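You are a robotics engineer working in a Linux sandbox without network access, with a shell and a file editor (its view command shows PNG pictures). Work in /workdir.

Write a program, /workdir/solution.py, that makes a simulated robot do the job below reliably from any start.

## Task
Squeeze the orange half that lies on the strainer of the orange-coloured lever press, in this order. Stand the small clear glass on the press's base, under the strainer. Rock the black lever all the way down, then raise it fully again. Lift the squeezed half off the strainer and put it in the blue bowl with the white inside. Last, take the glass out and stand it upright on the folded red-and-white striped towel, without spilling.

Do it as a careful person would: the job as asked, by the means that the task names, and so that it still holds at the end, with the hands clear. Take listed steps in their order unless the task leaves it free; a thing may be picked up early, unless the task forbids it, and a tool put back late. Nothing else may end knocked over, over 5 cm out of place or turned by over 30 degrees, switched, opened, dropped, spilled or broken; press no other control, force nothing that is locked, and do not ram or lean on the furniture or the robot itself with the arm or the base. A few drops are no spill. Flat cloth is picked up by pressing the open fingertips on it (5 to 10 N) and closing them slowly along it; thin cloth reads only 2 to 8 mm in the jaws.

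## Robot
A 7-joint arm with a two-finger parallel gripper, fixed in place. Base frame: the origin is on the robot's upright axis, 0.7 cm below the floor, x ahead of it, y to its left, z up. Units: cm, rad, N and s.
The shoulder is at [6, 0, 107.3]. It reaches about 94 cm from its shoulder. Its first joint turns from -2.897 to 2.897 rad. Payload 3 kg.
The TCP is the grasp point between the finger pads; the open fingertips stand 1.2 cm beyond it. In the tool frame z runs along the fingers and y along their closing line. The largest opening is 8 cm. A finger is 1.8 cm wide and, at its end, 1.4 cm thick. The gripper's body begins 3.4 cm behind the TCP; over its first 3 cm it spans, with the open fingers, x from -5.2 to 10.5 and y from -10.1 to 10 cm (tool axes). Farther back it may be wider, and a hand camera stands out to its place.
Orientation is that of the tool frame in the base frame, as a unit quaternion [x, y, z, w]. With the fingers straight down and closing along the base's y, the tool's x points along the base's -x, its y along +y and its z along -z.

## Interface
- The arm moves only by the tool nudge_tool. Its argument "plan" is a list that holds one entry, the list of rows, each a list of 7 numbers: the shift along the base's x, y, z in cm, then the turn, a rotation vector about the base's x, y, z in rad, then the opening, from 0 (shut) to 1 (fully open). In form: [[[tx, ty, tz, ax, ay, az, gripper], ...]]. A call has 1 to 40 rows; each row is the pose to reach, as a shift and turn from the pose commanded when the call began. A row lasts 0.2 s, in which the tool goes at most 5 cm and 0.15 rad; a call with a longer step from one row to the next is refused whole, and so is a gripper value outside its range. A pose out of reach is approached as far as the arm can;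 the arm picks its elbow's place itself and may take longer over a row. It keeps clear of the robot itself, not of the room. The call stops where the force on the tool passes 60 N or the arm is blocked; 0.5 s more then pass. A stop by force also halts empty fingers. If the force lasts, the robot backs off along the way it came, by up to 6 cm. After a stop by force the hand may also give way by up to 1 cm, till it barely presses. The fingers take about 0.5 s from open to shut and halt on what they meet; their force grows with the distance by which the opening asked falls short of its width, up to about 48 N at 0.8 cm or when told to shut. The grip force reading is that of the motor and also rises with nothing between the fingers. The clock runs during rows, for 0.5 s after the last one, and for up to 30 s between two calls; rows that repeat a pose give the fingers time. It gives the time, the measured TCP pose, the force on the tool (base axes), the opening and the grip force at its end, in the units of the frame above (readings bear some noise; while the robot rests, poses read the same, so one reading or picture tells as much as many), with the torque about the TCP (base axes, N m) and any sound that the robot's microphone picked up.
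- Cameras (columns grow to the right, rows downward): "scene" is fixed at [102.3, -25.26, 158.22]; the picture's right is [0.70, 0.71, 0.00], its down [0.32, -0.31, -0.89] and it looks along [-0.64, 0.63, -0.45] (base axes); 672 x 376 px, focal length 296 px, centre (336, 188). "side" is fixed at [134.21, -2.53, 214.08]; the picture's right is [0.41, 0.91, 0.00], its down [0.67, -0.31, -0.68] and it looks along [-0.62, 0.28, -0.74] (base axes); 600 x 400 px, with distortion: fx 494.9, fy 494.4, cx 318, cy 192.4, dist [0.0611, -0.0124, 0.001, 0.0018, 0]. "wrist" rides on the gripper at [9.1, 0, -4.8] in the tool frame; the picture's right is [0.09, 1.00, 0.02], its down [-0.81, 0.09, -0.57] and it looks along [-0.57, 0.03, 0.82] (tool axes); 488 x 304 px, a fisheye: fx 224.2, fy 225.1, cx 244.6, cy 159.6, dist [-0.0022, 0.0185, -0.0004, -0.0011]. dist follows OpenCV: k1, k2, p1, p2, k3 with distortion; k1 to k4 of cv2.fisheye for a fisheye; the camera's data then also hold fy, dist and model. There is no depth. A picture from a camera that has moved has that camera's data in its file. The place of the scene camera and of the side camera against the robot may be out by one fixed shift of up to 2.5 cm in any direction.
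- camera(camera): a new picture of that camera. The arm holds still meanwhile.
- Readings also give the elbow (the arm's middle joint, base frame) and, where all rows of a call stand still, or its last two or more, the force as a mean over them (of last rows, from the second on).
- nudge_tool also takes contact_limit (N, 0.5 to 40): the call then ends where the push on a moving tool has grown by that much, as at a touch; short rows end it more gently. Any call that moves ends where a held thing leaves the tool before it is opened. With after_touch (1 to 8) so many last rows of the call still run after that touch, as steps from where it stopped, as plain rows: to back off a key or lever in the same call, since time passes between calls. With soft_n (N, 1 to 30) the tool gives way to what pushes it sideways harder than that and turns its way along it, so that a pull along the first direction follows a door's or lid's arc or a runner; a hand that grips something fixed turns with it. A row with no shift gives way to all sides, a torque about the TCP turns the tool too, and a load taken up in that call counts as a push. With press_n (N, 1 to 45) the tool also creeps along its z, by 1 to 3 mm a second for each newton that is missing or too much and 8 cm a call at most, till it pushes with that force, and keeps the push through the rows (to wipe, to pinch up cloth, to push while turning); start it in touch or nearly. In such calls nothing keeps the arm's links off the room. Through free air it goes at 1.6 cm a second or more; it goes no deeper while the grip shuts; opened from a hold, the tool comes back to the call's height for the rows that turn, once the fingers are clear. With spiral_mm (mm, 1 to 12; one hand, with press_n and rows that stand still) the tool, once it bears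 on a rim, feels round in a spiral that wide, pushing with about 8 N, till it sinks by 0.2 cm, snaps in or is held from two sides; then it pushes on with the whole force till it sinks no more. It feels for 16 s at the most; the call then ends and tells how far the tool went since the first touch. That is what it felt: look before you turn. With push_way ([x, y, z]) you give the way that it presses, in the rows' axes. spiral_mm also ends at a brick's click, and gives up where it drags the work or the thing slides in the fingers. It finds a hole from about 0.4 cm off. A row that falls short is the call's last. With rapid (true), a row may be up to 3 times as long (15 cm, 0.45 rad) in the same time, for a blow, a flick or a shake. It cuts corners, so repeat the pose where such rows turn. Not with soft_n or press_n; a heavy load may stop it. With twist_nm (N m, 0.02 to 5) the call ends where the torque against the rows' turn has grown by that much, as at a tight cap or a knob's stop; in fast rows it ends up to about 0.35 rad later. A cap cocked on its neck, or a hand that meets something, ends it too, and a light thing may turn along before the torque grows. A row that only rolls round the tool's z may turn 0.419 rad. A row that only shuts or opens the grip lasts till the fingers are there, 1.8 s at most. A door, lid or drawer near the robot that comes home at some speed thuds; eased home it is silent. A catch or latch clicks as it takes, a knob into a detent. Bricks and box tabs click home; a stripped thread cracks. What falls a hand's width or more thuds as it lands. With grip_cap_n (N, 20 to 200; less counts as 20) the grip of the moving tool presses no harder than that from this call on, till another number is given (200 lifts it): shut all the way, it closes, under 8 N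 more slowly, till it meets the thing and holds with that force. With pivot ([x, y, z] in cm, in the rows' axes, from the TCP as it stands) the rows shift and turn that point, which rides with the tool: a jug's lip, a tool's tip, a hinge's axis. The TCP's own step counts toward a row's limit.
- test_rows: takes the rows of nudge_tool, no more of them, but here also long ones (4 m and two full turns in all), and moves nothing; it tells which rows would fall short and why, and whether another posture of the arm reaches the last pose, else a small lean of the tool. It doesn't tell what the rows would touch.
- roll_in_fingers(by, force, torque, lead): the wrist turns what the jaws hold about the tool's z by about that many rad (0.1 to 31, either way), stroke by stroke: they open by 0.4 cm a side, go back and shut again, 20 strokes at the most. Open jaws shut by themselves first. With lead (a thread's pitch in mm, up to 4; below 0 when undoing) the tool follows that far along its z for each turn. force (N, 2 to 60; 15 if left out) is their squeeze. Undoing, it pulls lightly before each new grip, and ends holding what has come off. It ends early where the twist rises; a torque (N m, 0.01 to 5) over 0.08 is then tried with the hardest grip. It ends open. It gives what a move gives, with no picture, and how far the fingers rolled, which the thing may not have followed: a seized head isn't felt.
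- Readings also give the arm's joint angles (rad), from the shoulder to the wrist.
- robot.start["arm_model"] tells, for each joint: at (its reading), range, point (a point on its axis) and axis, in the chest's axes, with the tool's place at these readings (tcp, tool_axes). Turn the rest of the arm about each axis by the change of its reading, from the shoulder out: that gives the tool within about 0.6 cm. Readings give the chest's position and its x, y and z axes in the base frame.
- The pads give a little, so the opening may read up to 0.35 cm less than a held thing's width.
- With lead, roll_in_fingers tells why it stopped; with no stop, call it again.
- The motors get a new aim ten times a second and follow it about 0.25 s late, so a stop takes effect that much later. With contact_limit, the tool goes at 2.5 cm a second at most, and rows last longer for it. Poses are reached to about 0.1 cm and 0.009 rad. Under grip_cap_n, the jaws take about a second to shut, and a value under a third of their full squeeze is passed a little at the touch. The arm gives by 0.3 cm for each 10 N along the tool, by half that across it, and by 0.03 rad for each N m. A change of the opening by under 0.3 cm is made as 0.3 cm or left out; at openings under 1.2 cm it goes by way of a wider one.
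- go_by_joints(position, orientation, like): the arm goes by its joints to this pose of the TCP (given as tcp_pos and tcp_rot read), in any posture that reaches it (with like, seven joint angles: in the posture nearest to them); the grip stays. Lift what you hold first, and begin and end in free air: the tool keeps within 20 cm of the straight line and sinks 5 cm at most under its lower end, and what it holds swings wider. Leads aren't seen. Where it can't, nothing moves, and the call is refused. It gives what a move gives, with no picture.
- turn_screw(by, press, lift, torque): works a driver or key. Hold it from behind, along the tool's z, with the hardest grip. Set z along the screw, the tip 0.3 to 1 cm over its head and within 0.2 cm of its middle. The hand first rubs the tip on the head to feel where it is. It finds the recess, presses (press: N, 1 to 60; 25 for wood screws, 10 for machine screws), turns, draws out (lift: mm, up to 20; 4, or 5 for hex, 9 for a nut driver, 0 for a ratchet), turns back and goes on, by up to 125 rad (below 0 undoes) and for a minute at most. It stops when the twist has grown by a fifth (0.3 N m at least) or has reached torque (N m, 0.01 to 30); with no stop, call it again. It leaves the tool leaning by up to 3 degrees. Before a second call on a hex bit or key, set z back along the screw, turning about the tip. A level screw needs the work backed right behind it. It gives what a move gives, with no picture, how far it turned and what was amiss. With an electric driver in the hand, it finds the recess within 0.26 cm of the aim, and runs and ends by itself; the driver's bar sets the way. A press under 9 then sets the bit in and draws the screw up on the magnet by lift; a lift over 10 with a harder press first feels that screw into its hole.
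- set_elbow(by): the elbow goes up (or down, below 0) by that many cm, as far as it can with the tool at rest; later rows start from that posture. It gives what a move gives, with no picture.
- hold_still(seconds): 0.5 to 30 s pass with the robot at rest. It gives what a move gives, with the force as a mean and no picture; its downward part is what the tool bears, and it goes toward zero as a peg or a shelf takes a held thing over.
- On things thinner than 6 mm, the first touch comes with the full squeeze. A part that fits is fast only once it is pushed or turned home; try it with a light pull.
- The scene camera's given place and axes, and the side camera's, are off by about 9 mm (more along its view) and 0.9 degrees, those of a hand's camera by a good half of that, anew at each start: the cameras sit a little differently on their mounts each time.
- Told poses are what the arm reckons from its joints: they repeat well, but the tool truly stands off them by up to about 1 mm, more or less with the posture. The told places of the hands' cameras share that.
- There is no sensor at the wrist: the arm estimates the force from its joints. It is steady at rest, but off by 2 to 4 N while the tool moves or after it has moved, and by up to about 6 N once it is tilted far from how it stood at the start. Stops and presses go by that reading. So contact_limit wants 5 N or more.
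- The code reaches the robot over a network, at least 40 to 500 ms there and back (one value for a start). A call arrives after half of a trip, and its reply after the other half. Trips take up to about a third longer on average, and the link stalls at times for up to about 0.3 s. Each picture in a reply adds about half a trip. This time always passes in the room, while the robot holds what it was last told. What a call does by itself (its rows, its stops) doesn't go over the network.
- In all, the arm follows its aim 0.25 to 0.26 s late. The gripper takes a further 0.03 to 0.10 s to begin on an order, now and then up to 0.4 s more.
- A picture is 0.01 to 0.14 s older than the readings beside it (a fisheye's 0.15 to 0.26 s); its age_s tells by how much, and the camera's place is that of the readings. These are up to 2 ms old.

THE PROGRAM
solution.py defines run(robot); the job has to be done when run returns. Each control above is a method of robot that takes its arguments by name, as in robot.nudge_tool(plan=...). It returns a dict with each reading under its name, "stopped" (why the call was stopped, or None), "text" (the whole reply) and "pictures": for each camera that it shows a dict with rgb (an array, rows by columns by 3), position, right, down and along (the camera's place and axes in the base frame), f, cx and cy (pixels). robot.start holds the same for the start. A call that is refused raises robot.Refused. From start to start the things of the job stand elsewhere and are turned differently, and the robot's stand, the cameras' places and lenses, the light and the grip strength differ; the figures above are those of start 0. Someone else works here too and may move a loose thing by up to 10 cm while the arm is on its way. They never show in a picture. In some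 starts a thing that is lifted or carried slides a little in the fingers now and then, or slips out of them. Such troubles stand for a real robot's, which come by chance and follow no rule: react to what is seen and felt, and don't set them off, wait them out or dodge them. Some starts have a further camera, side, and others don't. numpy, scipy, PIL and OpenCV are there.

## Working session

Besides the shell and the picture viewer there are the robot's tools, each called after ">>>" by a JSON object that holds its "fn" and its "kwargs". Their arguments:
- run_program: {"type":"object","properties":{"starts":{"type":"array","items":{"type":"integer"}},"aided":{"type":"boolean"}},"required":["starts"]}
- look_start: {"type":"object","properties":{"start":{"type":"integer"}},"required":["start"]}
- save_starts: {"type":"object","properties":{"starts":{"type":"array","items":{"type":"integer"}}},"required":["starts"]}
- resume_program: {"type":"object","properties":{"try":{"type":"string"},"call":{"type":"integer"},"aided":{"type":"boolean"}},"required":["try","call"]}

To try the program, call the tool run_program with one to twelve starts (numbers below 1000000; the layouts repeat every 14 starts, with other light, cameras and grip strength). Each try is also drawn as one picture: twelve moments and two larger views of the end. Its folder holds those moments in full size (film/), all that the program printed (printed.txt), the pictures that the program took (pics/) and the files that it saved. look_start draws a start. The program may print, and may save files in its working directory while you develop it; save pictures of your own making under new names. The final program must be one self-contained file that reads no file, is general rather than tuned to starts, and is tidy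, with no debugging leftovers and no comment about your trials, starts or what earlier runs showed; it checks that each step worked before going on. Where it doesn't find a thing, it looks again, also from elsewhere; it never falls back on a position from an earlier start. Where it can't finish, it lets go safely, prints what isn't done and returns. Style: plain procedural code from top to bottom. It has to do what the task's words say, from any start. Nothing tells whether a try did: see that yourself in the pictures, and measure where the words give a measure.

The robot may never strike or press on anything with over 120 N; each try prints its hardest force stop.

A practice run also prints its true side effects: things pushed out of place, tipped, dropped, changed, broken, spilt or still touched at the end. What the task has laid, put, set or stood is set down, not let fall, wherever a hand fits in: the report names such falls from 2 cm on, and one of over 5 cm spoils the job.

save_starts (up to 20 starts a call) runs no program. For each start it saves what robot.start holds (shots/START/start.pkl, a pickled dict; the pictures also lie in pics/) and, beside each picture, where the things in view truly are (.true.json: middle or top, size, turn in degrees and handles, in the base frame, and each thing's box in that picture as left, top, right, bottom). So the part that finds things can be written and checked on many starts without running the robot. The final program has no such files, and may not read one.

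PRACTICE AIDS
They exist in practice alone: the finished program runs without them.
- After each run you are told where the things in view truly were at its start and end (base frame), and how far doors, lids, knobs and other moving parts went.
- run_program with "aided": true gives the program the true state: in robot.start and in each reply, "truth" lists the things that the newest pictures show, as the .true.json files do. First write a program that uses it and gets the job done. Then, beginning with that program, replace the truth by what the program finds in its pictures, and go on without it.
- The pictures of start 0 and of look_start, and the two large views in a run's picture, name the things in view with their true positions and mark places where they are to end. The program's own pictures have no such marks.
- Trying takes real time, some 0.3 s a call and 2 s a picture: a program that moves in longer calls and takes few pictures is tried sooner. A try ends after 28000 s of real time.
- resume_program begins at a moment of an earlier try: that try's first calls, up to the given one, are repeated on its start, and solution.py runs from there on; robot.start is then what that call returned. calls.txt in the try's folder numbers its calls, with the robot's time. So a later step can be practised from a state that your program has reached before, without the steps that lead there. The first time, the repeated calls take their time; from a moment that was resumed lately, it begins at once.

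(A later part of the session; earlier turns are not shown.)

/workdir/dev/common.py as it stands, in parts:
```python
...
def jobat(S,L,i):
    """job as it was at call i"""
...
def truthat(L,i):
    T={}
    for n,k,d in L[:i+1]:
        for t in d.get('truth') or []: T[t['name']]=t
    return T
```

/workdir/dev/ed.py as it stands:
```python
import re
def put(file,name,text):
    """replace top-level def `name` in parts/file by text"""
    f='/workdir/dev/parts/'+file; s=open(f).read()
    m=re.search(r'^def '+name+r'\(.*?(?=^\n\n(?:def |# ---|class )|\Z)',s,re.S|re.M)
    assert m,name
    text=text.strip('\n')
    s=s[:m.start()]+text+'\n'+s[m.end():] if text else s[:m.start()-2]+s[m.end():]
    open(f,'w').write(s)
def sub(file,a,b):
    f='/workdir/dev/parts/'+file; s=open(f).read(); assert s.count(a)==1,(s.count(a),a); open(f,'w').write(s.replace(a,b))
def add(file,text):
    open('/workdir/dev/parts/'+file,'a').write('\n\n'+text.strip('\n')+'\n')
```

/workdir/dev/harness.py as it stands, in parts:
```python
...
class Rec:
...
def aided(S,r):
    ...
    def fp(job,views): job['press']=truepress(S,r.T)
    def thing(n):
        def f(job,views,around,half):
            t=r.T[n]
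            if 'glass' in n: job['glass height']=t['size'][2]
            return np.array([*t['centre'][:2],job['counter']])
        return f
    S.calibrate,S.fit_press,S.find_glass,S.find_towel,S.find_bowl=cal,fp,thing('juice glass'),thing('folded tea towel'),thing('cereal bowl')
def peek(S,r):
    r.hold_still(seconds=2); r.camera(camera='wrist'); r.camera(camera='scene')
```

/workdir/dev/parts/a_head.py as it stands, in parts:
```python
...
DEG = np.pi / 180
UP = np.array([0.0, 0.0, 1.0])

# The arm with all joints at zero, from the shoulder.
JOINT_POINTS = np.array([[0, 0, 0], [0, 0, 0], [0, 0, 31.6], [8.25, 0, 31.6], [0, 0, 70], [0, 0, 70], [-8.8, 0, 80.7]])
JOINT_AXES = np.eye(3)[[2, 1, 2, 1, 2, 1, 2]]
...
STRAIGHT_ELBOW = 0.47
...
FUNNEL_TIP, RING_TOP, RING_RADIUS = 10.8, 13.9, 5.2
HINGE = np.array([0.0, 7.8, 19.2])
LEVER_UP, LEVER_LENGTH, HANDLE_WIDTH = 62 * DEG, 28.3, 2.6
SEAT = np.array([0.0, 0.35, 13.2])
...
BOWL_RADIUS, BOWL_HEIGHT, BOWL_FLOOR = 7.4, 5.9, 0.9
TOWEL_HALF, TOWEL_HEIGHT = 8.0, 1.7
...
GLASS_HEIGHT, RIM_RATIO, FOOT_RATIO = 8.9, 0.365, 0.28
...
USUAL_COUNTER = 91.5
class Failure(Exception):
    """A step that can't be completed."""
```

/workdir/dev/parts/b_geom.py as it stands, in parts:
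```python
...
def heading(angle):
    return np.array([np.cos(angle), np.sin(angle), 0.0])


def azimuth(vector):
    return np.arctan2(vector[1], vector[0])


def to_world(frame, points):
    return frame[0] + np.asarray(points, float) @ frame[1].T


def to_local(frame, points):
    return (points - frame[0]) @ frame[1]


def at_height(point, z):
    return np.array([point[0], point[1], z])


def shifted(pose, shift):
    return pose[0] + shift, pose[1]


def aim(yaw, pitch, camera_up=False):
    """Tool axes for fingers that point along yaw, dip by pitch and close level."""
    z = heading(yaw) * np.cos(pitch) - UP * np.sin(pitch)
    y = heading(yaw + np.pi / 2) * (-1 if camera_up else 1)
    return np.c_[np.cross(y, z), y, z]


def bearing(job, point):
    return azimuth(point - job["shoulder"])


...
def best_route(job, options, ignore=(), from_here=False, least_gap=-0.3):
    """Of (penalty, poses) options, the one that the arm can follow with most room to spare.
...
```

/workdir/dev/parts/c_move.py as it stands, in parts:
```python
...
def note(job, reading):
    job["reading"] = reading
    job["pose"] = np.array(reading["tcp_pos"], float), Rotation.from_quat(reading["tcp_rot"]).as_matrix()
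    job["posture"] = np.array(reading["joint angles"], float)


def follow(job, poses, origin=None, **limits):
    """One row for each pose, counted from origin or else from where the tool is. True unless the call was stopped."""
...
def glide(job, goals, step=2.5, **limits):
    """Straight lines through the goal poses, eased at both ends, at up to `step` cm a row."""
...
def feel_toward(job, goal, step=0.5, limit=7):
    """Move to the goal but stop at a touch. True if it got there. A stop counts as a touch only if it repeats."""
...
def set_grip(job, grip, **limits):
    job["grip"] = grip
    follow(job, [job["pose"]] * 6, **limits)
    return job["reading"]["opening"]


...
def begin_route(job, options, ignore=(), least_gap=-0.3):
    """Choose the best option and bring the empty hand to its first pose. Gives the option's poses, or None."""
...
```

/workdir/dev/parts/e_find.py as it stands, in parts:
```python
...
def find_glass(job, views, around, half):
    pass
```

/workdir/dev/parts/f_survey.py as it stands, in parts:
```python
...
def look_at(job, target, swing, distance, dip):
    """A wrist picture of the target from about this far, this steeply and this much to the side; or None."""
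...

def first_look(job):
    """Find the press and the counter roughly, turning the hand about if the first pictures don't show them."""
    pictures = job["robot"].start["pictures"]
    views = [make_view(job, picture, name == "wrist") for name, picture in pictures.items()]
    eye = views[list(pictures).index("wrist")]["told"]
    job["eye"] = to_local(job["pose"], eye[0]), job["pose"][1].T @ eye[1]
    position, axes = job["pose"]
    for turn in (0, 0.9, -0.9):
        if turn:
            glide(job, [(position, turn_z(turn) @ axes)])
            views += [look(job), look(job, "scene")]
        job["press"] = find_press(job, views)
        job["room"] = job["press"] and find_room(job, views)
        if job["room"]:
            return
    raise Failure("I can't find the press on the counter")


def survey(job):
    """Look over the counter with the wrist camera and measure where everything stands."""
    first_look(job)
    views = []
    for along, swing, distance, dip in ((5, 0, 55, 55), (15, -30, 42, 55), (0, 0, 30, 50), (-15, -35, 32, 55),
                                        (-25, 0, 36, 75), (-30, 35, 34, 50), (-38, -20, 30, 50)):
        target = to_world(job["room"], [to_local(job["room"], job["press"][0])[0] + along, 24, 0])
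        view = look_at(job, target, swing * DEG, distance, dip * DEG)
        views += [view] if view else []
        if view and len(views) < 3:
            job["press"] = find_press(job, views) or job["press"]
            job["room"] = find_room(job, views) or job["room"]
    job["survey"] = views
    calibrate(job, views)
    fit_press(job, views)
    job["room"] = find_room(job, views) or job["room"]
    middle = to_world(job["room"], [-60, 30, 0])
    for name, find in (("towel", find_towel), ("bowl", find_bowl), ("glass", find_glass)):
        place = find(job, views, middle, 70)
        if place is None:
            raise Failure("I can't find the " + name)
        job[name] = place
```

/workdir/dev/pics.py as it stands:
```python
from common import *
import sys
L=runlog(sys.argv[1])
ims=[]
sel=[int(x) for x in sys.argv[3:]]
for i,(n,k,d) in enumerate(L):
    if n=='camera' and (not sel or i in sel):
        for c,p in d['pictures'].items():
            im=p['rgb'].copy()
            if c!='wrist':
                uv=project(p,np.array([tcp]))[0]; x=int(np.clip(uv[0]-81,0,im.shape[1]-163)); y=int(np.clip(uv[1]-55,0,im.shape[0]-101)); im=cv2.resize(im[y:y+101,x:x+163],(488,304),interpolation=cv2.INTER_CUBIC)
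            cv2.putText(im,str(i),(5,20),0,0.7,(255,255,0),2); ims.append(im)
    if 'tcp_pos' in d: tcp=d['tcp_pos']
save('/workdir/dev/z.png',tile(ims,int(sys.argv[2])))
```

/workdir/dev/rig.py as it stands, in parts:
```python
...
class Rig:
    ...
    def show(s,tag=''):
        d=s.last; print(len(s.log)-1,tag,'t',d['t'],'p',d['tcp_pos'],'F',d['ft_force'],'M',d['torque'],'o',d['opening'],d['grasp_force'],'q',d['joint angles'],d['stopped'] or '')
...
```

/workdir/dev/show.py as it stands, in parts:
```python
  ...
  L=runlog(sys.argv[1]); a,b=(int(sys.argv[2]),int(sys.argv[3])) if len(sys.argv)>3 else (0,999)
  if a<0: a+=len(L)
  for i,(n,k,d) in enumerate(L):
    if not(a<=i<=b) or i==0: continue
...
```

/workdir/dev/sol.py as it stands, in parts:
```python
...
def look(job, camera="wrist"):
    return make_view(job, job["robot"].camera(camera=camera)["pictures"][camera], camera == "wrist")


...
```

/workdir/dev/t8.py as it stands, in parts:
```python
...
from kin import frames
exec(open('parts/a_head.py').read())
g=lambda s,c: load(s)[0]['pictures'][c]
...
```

View /workdir/runs/009_start4/film.png

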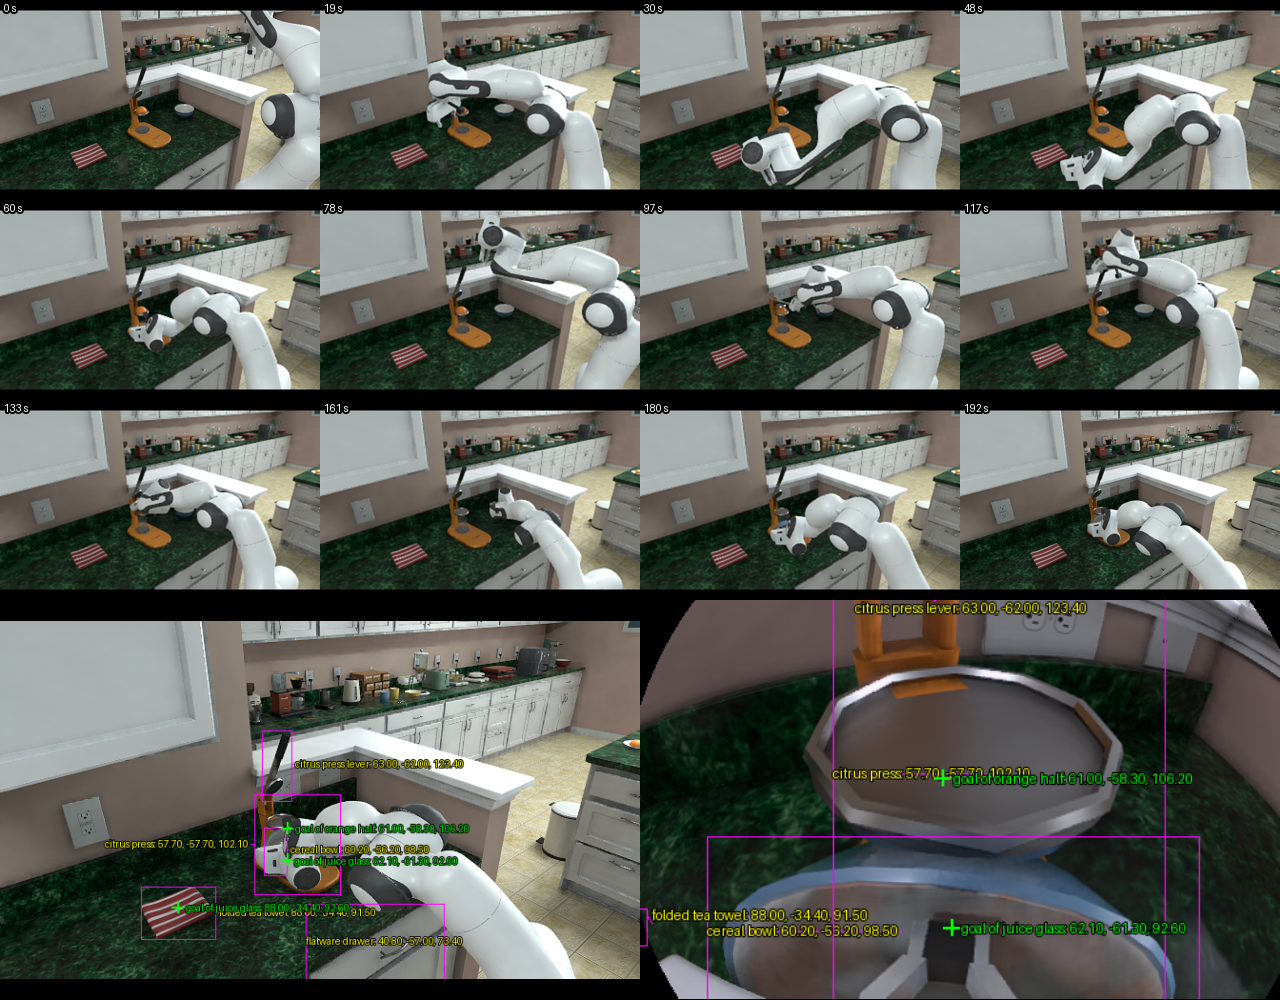

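```bash
cd /workdir/dev
python3 show.py 9.5 -32 -18 | cut -c1-150; python3 pics.py 9.8 3 $(python3 show.py 9.8 | grep 'cam wrist' | awk '$1>58 && $1<130{print $1}')
```

```text
(no output)
```

View /workdir/dev/z.png

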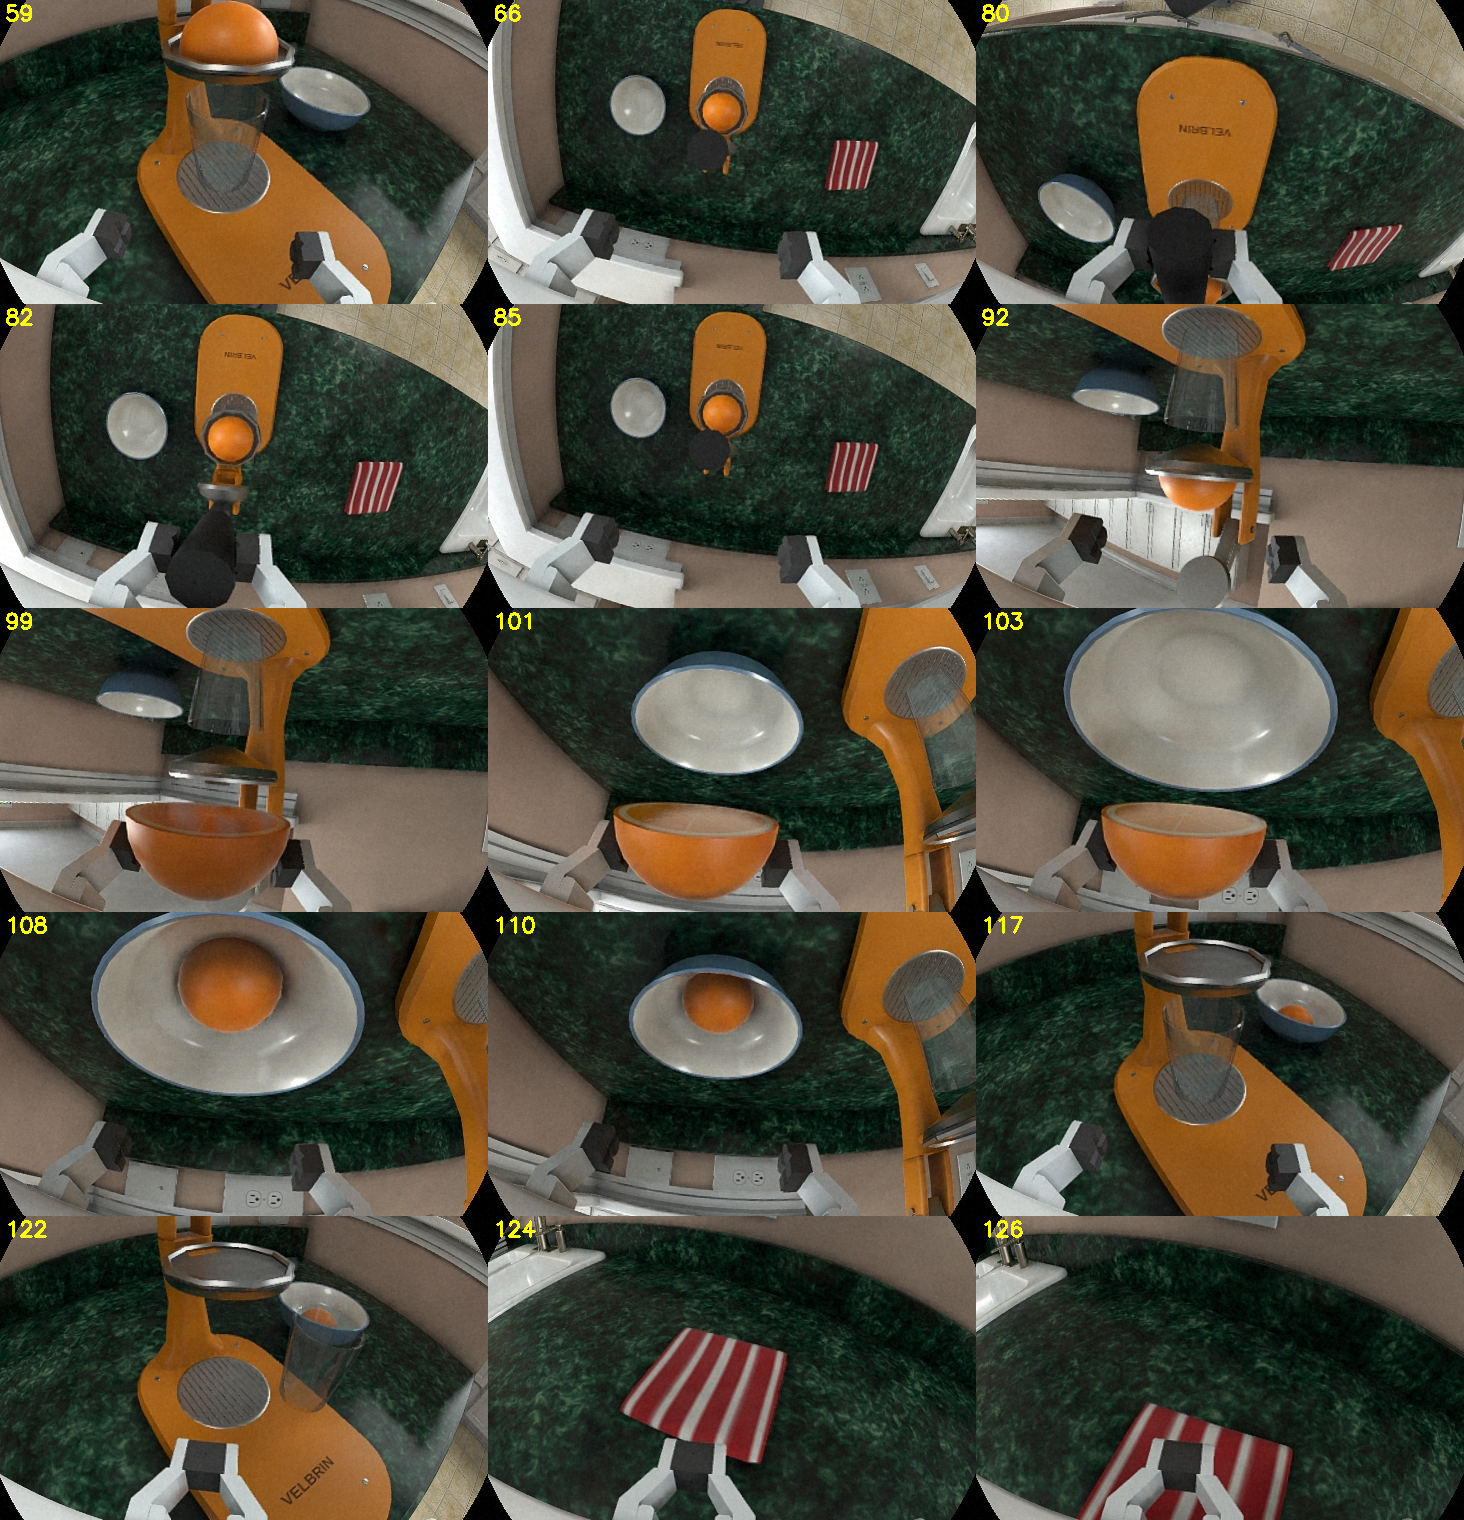

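```bash
cd /workdir/dev; cp -r parts parts_v1; cat > parts/g_task.py <<'EOF'


# ---------------------------------------------------------------- the glass

def glass_pose(job, foot, yaw, back=0.0, lift=0.0):
    """The hand round a glass standing at foot, or that far back from it and above it.

    The hand is nearly level with its camera on top, so that the strainer passes between the two.
    """
    tall = job["glass height"]
    height = np.clip(16.0 - job["eye"][0][0], tall - 2.0, tall - 1.2)
    short = max(0.5, RIM_RATIO * tall - 2.7)
    return foot - (short + back) * heading(yaw) + (height + lift) * UP, aim(yaw, 10 * DEG, camera_up=True)


def slants(job, point):
    """Ways for the level hand to face a point. The wrist stays off the counter only if it comes in at a slant."""
    return bearing(job, point) - np.array([18, 30, 45, 62, 80, 100]) * DEG


def carried(job, pose):
    """This pose at the height at which the glass just clears the press's base and the towel."""
    return at_height(pose[0], glass_pose(job, job["press"][0], 0, lift=1.2)[0][2]), pose[1]


def ways_to_press(job, gripped):
    """Options for carrying the glass from where it was gripped to under the strainer."""
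    grate, lifted = job["press"][0], carried(job, gripped)
    yaws = azimuth(job["press"][1][:, 1]) - np.arange(-10, 81, 10) * DEG
    return [(back / 20, [lifted, drawn_back(lifted, back), glass_pose(job, grate, yaw, 12, 1.2),
                         glass_pose(job, grate, yaw, 0, 0.7)])
            for yaw in yaws for back in (0, 9) if 0.2 < np.sin(bearing(job, grate) - yaw) < 0.93]


def ways_to_towel(job, gripped):
    """Options for carrying the glass from where it was gripped to the towel and leaving it there."""
    top, lifted = job["towel"] + TOWEL_HEIGHT * UP, shifted(carried(job, gripped), -0.5 * UP)
    backs = (12, 17) if apart(gripped[0], job["press"][0]) < 11 else (0, 9)
    return [((back - short) / 10, [lifted, drawn_back(lifted, back), glass_pose(job, top, yaw, short, 1.5),
                                   glass_pose(job, top, yaw, 0, 1.0), glass_pose(job, top, yaw, 8)])
            for yaw in slants(job, top) for back in backs for short in (13, 7)]


def pick_up_glass(job, ways_on):
    """Close in on the glass in short steps, looking at it after each, and grip it. True if it is held."""
    planned, steps = job["glass"], ((12, 12), (10, 5), (6.5, 0.5), (3.5, 0), (0, 0))
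    options = [(penalty, [glass_pose(job, planned, yaw, *step) for step in steps[::2]] + poses)
               for yaw in slants(job, planned) for penalty, poses in ways_on(job, glass_pose(job, planned, yaw))]
    route = begin_route(job, options, ignore=("glass",))
    if route is None:
        raise Failure("I can't reach the glass")
    yaw, way_out = facing(route[0]), []
    for back, lift in steps:
        pose = glass_pose(job, job["glass"], yaw, back, lift)
        if not feel_toward(job, pose):
            break
        way_out.insert(0, pose)
        foot = find_glass(job, [look(job)], job["glass"], 2.5)
        if foot is None or apart(foot, planned) > 2.5:
            break
        job["glass"] = foot
    else:
        if set_grip(job, 0, grip_cap_n=200) > HELD_WIDTH:
            return True
        set_grip(job, 1)
    glide(job, way_out or route[:1], 1.5)
    search(job, "glass")
    return False


def lose_glass(job):
    """Get clear of a glass that has left the fingers and see where it stands."""
    glide(job, [shifted(job["pose"], 1.0 * UP), shifted(drawn_back(job["pose"], 11), 2 * UP)], 1)
    set_grip(job, 1)
    glide(job, [shifted(job["pose"], 9 * UP)])
    search(job, "glass")


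def set_glass_down(job, top):
    """Lower the glass till it stands on top, let go and back off. Gives how far from top it stands."""
    yaw = facing(job["pose"])
    feel_toward(job, glass_pose(job, top, yaw, 0, -1.2), 0.15, 6)
    set_grip(job, 1)
    job["glass"] = top
    glide(job, [drawn_back(job["pose"], 7)], 1)
    views = [look(job)]
    glide(job, [glass_pose(job, top, yaw, 12, 3)], 1.5)
    views.append(look(job))
    glide(job, [glass_pose(job, top, yaw, 12, 12)])
    if not update(job, "glass", views, 5):
        search(job, "glass")
    return apart(job["glass"], top)


def stand_glass_under_strainer(job):
    if not pick_up_glass(job, ways_to_press):
        return False
    lifted, aside, gate, inside = onward_route(job, ways_to_press(job, job["pose"]), "glass")
    for poses in ([lifted], [aside, gate]):
        if not carry(job, poses, 1.5):
            lose_glass(job)
            return False
        look(job)
    feel_toward(job, inside)
    if not holding(job):
        lose_glass(job)
        return False
    return set_glass_down(job, job["press"][0]) < 1.3


def stand_glass_on_towel(job):
    if not pick_up_glass(job, ways_to_towel):
        return False
    for _ in range(4):
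        towel = job["towel"]
        lifted, outside, before, over, _ = onward_route(job, ways_to_towel(job, job["pose"]), "glass")
        for poses, step in (([lifted, outside], 0.7), ([before], 1.2), ([over], 1.1)):
            if not carry(job, poses, step):
                lose_glass(job)
                return False
            update(job, "towel", [look(job)], 25)
            if apart(job["towel"], towel) > 1.5:
                break
        else:
            return set_glass_down(job, towel + TOWEL_HEIGHT * UP) < 3.5
    raise Failure("the towel doesn't stay in one place")


# ---------------------------------------------------------------- the lever

def lever_poses(job, angles, pitches):
    """The hand on the handle at these angles of the lever; pitches are the hand's at the bottom and at the top."""
    press, radius = job["press"], LEVER_LENGTH - 3.0
    return [(to_world(press, HINGE + radius * np.array([0, -np.cos(angle), np.sin(angle)])),
             aim(azimuth(press[1][:, 1]), np.interp(angle, [0, LEVER_UP], pitches))) for angle in angles]


def lever_angle(job):
    _, y, z = to_local(job["press"], job["pose"][0]) - HINGE
    return np.arctan2(z, -y)


def press_lever_home(job, pitches):
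    """Swing the gripped lever down, then press on bit by bit till it goes no further. Gives the last angle asked."""
    asked, step, stalls = 4 * DEG, 0.8 * DEG, 0
    follow(job, lever_poses(job, np.linspace(LEVER_UP, asked, 36), pitches))
    while stalls < 2 and asked > -12 * DEG and not job["reading"]["stopped"]:
        before = lever_angle(job)
        origin, goal = lever_poses(job, [asked, asked - step], pitches)
        follow(job, [goal] * 2, origin)
        asked -= step
        stalls = stalls + 1 if before - lever_angle(job) < 0.3 * step else 0
    return lever_angle(job) if job["reading"]["stopped"] else asked


def rock_lever(job):
    options = []
    for bottom, top in itertools.product(np.arange(45, 91, 7.5) * DEG, np.arange(30, 101, 10) * DEG):
        poses = lever_poses(job, np.linspace(LEVER_UP, -4 * DEG, 6), (bottom, top))
        options.append((abs(top - bottom - 20 * DEG) + 2 * max(0, 65 * DEG - bottom),
                        [shifted(poses[0], -8 * poses[0][1][:, 2])] + poses))
    route = begin_route(job, options, ignore=("lever",))
    if route is None:
        raise Failure("I can't reach the lever")
    pitches = [np.arctan2(-axes[2, 2], -axes[2, 0]) for _, axes in (route[-1], route[1])]
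    look(job)
    done = feel_toward(job, route[1]) and bool(look(job)) and abs(set_grip(job, 0, grip_cap_n=200) - HANDLE_WIDTH) < 1
    if done:
        asked = press_lever_home(job, pitches)
        bottom = lever_angle(job)
        note(job, job["robot"].hold_still(seconds=2))
        look(job)
        poses = lever_poses(job, np.linspace(asked, min(bottom, 0) + LEVER_UP - 0.8 * DEG, 40), pitches)
        done = follow(job, poses, poses[0]) and bottom < 3 * DEG and job["reading"]["opening"] > HANDLE_WIDTH - 1
    set_grip(job, 1)
    look(job)
    glide(job, route[:1])
    return done


# ---------------------------------------------------------------- the orange

def ways_to_orange(job):
    """Options for reaching the orange: from the front while it is under the plunger, else from above."""
    orange, options = job["orange"], []
    if orange[2] > job["counter"] + 10:
        for swing, pitch in itertools.product(np.array([0, -18, 18, -36, 36]) * DEG, np.array([45, 38]) * DEG):
            over = at_height(orange, job["press"][0][2] + RING_TOP + 3.3), aim(azimuth(job["press"][1][:, 1]) + swing, pitch)
            options.append((abs(swing) + 5 * abs(pitch - 45 * DEG), [drawn_back(over, 11), over, shifted(over, -1.3 * UP)]))
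    else:
        for swing, pitch in itertools.product(np.arange(-90, 91, 22.5) * DEG, np.array([90, 78, 66, 58]) * DEG):
            down = orange + 2.2 * UP, aim(bearing(job, orange) + swing, pitch)
            options.append((abs(swing) / 2 + abs(pitch - 70 * DEG),
                            [shifted(down, -back * down[1][:, 2]) for back in (13, 3.5, 0)]))
    return options


def ways_to_bowl(job):
    """Options for carrying the orange from here into the bowl, straight or round the front of the press."""
    bowl, options = job["bowl"], []
    corner = to_world(job["press"], [12, -16, 14]), job["pose"][1]
    for swing, pitch in itertools.product(np.array([0, -20, 20, -40, 40, -65]) * DEG, np.arange(40, 89, 8) * DEG):
        down = bowl + np.interp(pitch / DEG, [40, 56], [6.8, 4.4]) * UP, aim(bearing(job, bowl) + swing, pitch)
        before = drawn_back((bowl + 17 * UP, down[1]), 6)
        penalty = abs(swing) + 20 * max(0, 56 * DEG - pitch) + 4 * abs(pitch - 64 * DEG)
        options += [(penalty + extra, [via, before, (bowl + 11 * UP, down[1]), down])
                    for extra, via in ((0, job["pose"]), (1, corner))]
    return options


def lose_orange(job):
    """Get clear of an orange that isn't in the fingers and see where it lies."""
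    if apart(job["pose"][0], job["press"][0]) < 10:
        glide(job, [shifted(job["pose"], 0.5 * UP), shifted(drawn_back(job["pose"], 9), 2 * UP)], 1)
    set_grip(job, 0.5)
    glide(job, [shifted(job["pose"], max(0, job["counter"] + 17 - job["pose"][0][2]) * UP)])
    set_grip(job, 1)
    search(job, "orange")


def pick_up_orange(job):
    route = begin_route(job, ways_to_orange(job))
    if route is None:
        raise Failure("I can't reach the orange half")
    before, over, down = route
    planned = job["orange"]
    if not update(job, "orange", [look(job)], 3) or apart(job["orange"], planned) > 0.8:
        return False
    feel_toward(job, over)
    if not feel_toward(job, shifted(down, -1.5 * UP if planned[2] > job["counter"] + 10 else 0), 0.15, 6):
        glide(job, [shifted(job["pose"], 0.15 * UP)], 0.5)
    set_grip(job, 0, grip_cap_n=30)
    return carry(job, [over, before], 1)


def carry_orange_to_bowl(job):
    """True once the held orange is just over the bowl's floor."""
    for _ in range(4):
        bowl = job["bowl"]
        via, before, over, down = onward_route(job, ways_to_bowl(job), "bowl")
        for poses in ([via, before], [over]):
            if not carry(job, poses, 1.8):
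                return False
            update(job, "bowl", [look(job)], 25)
            if apart(job["bowl"], bowl) > 0.6:
                break
        else:
            feel_toward(job, down, 0.3, 6)
            return holding(job)
    raise Failure("the bowl doesn't stay in one place")


def put_orange_in_bowl(job):
    if pick_up_orange(job) and carry_orange_to_bowl(job):
        # Fingers that spread inside the bowl can wedge in it, so they open only a little and give way if they meet it.
        wanted = min(job["reading"]["opening"] + 0.9, FULL_OPENING)
        opening = set_grip(job, wanted / FULL_OPENING)
        if opening < wanted - 0.2:
            set_grip(job, (opening - 0.4) / FULL_OPENING)
        glide(job, [(job["bowl"] + 17 * UP, job["pose"][1])], 1.5)
        set_grip(job, 1)
        view = look(job)
        update(job, "bowl", [view], 25)
        job["orange"] = job["bowl"] + BOWL_FLOOR * UP
        if not update(job, "orange", [view], 5):
            search(job, "orange")
    else:
        lose_orange(job)
    return apart(job["orange"], job["bowl"]) < BOWL_RADIUS - 2


# ---------------------------------------------------------------- the job

def run(robot):
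    start = robot.start
    model = start["arm_model"]
    low, high = np.array(model["range"], float).T
    low[3] = STRAIGHT_ELBOW
    job = {"robot": robot, "shoulder": np.add(start["chest position"], model["point"][0]), "low": low, "high": high,
           "grip": 1.0, "mount": np.zeros(6), "counter": USUAL_COUNTER, "glass height": GLASS_HEIGHT}
    note(job, start)
    steps = [(survey, "finding the things"), (stand_glass_under_strainer, "standing the glass under the strainer"),
             (rock_lever, "rocking the lever"), (put_orange_in_bowl, "putting the orange half in the bowl"),
             (stand_glass_on_towel, "standing the glass on the towel")]
    for number, (step, _) in enumerate(steps):
        try:
            if not any(step(job) for _ in range(ATTEMPTS)):
                raise Failure("it didn't work in %d attempts" % ATTEMPTS)
        except (Failure, robot.Refused) as trouble:
            print(f"Stopped: {trouble}. Not done: {', '.join(name for _, name in steps[number:])}.")
            return
    print("Done.")
EOF
python3 - <<'EOF'
from ed import *
sub('a_head.py','UP = np.array([0.0, 0.0, 1.0])\n','UP = np.array([0.0, 0.0, 1.0])\nATTEMPTS = 6\nFULL_OPENING, HELD_WIDTH = 8.0, 4.0\n')
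sub('b_geom.py','def aim(yaw','''def facing(pose):
    return azimuth(pose[1][:, 2])


def drawn_back(pose, distance):
    return shifted(pose, -distance * heading(facing(pose)))


def apart(points, other):
    """The distance in plan."""
    return np.linalg.norm((points - other)[..., :2], axis=-1)


def aim(yaw''')
add('c_move.py','''
def onward_route(job, options, target):
    """The poses of the best option for going on from here with something in the hand."""
    for least_gap in (-0.3, -1.0):
        choice = best_route(job, options, (target,), True, least_gap)
        if choice:
            return choice[0]
    raise Failure("I find no way to carry it on")


def holding(job):
    return job["reading"]["opening"] > HELD_WIDTH


def carry(job, goals, step):
    """Glide with something in the hand. False if it has slipped out."""
    for goal in goals:
        if np.linalg.norm(goal[0] - job["pose"][0]) > 0.2 and not glide(job, [goal], step):
            note(job, job["robot"].hold_still(seconds=1))
            look(job)
            if not holding(job):
                return False
            feel_toward(job, goal)
    return holding(job)
''')
add('e_find.py','''
def find_orange(job, views, around, half):
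    pass


def update(job, name, views, half):
    """Look for a thing up to `half` from where it was last seen and note its place. True if it was found."""
    find = {"glass": find_glass, "towel": find_towel, "bowl": find_bowl, "orange": find_orange}[name]
    place = find(job, views, job[name], half)
    if place is not None:
        job[name] = place
    return place is not None
''')
sub('f_survey.py','def first_look(job):','''def search(job, name):
    """Find a thing that isn't where it was, looking from more and more places and further and further round."""
    views = []
    for swing, distance, dip, half in ((0, 30, 55, 0), (-35, 32, 50, 0), (35, 32, 50, 14), (0, 48, 65, 30),
                                       (-50, 45, 55, 45), (50, 45, 55, 60)):
        view = look_at(job, at_height(job[name], job["counter"] + 3), swing * DEG, distance, dip * DEG)
        views += [view] if view else []
        if view and half and update(job, name, views, half):
            return
    raise Failure("I can't find the " + name)


def first_look(job):''')
sub('f_survey.py','''        job[name] = place
''','''        job[name] = place
    job["orange"] = to_world(job["press"], SEAT)
    return True
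''')
s=open('harness.py').read()
a=s.index('    def thing(n):'); b=s.index('def peek')
s=s[:a]+'''    def thing(n):
        def f(job,views,around,half):
            t=r.T[n]; c=np.array(t['centre']); z=job['counter']
            if np.abs(c-around)[:2].max()>half: return None
            if 'glass' in n:
                if t['tilt']>10: return None
                job['glass height']=max(t['size']); z=t['foot_top_z'][0]
            if 'orange' in n: z=t['foot_top_z'][0]
            return np.array([*c[:2],z])
        return f
    S.calibrate,S.fit_press,S.find_glass,S.find_towel,S.find_bowl,S.find_orange=cal,fp,thing('juice glass'),thing('folded tea towel'),thing('cereal bowl'),thing('orange half')
'''+s[b:]
open('harness.py','w').write(s)
s=open('show.py').read()
s=s.replace("if a<0: a+=len(L)","if a<0: a+=len(L)\n  if b<0: b+=len(L)")
open('show.py','w').write(s)
EOF
./build.sh
```

```text
(no output)
```

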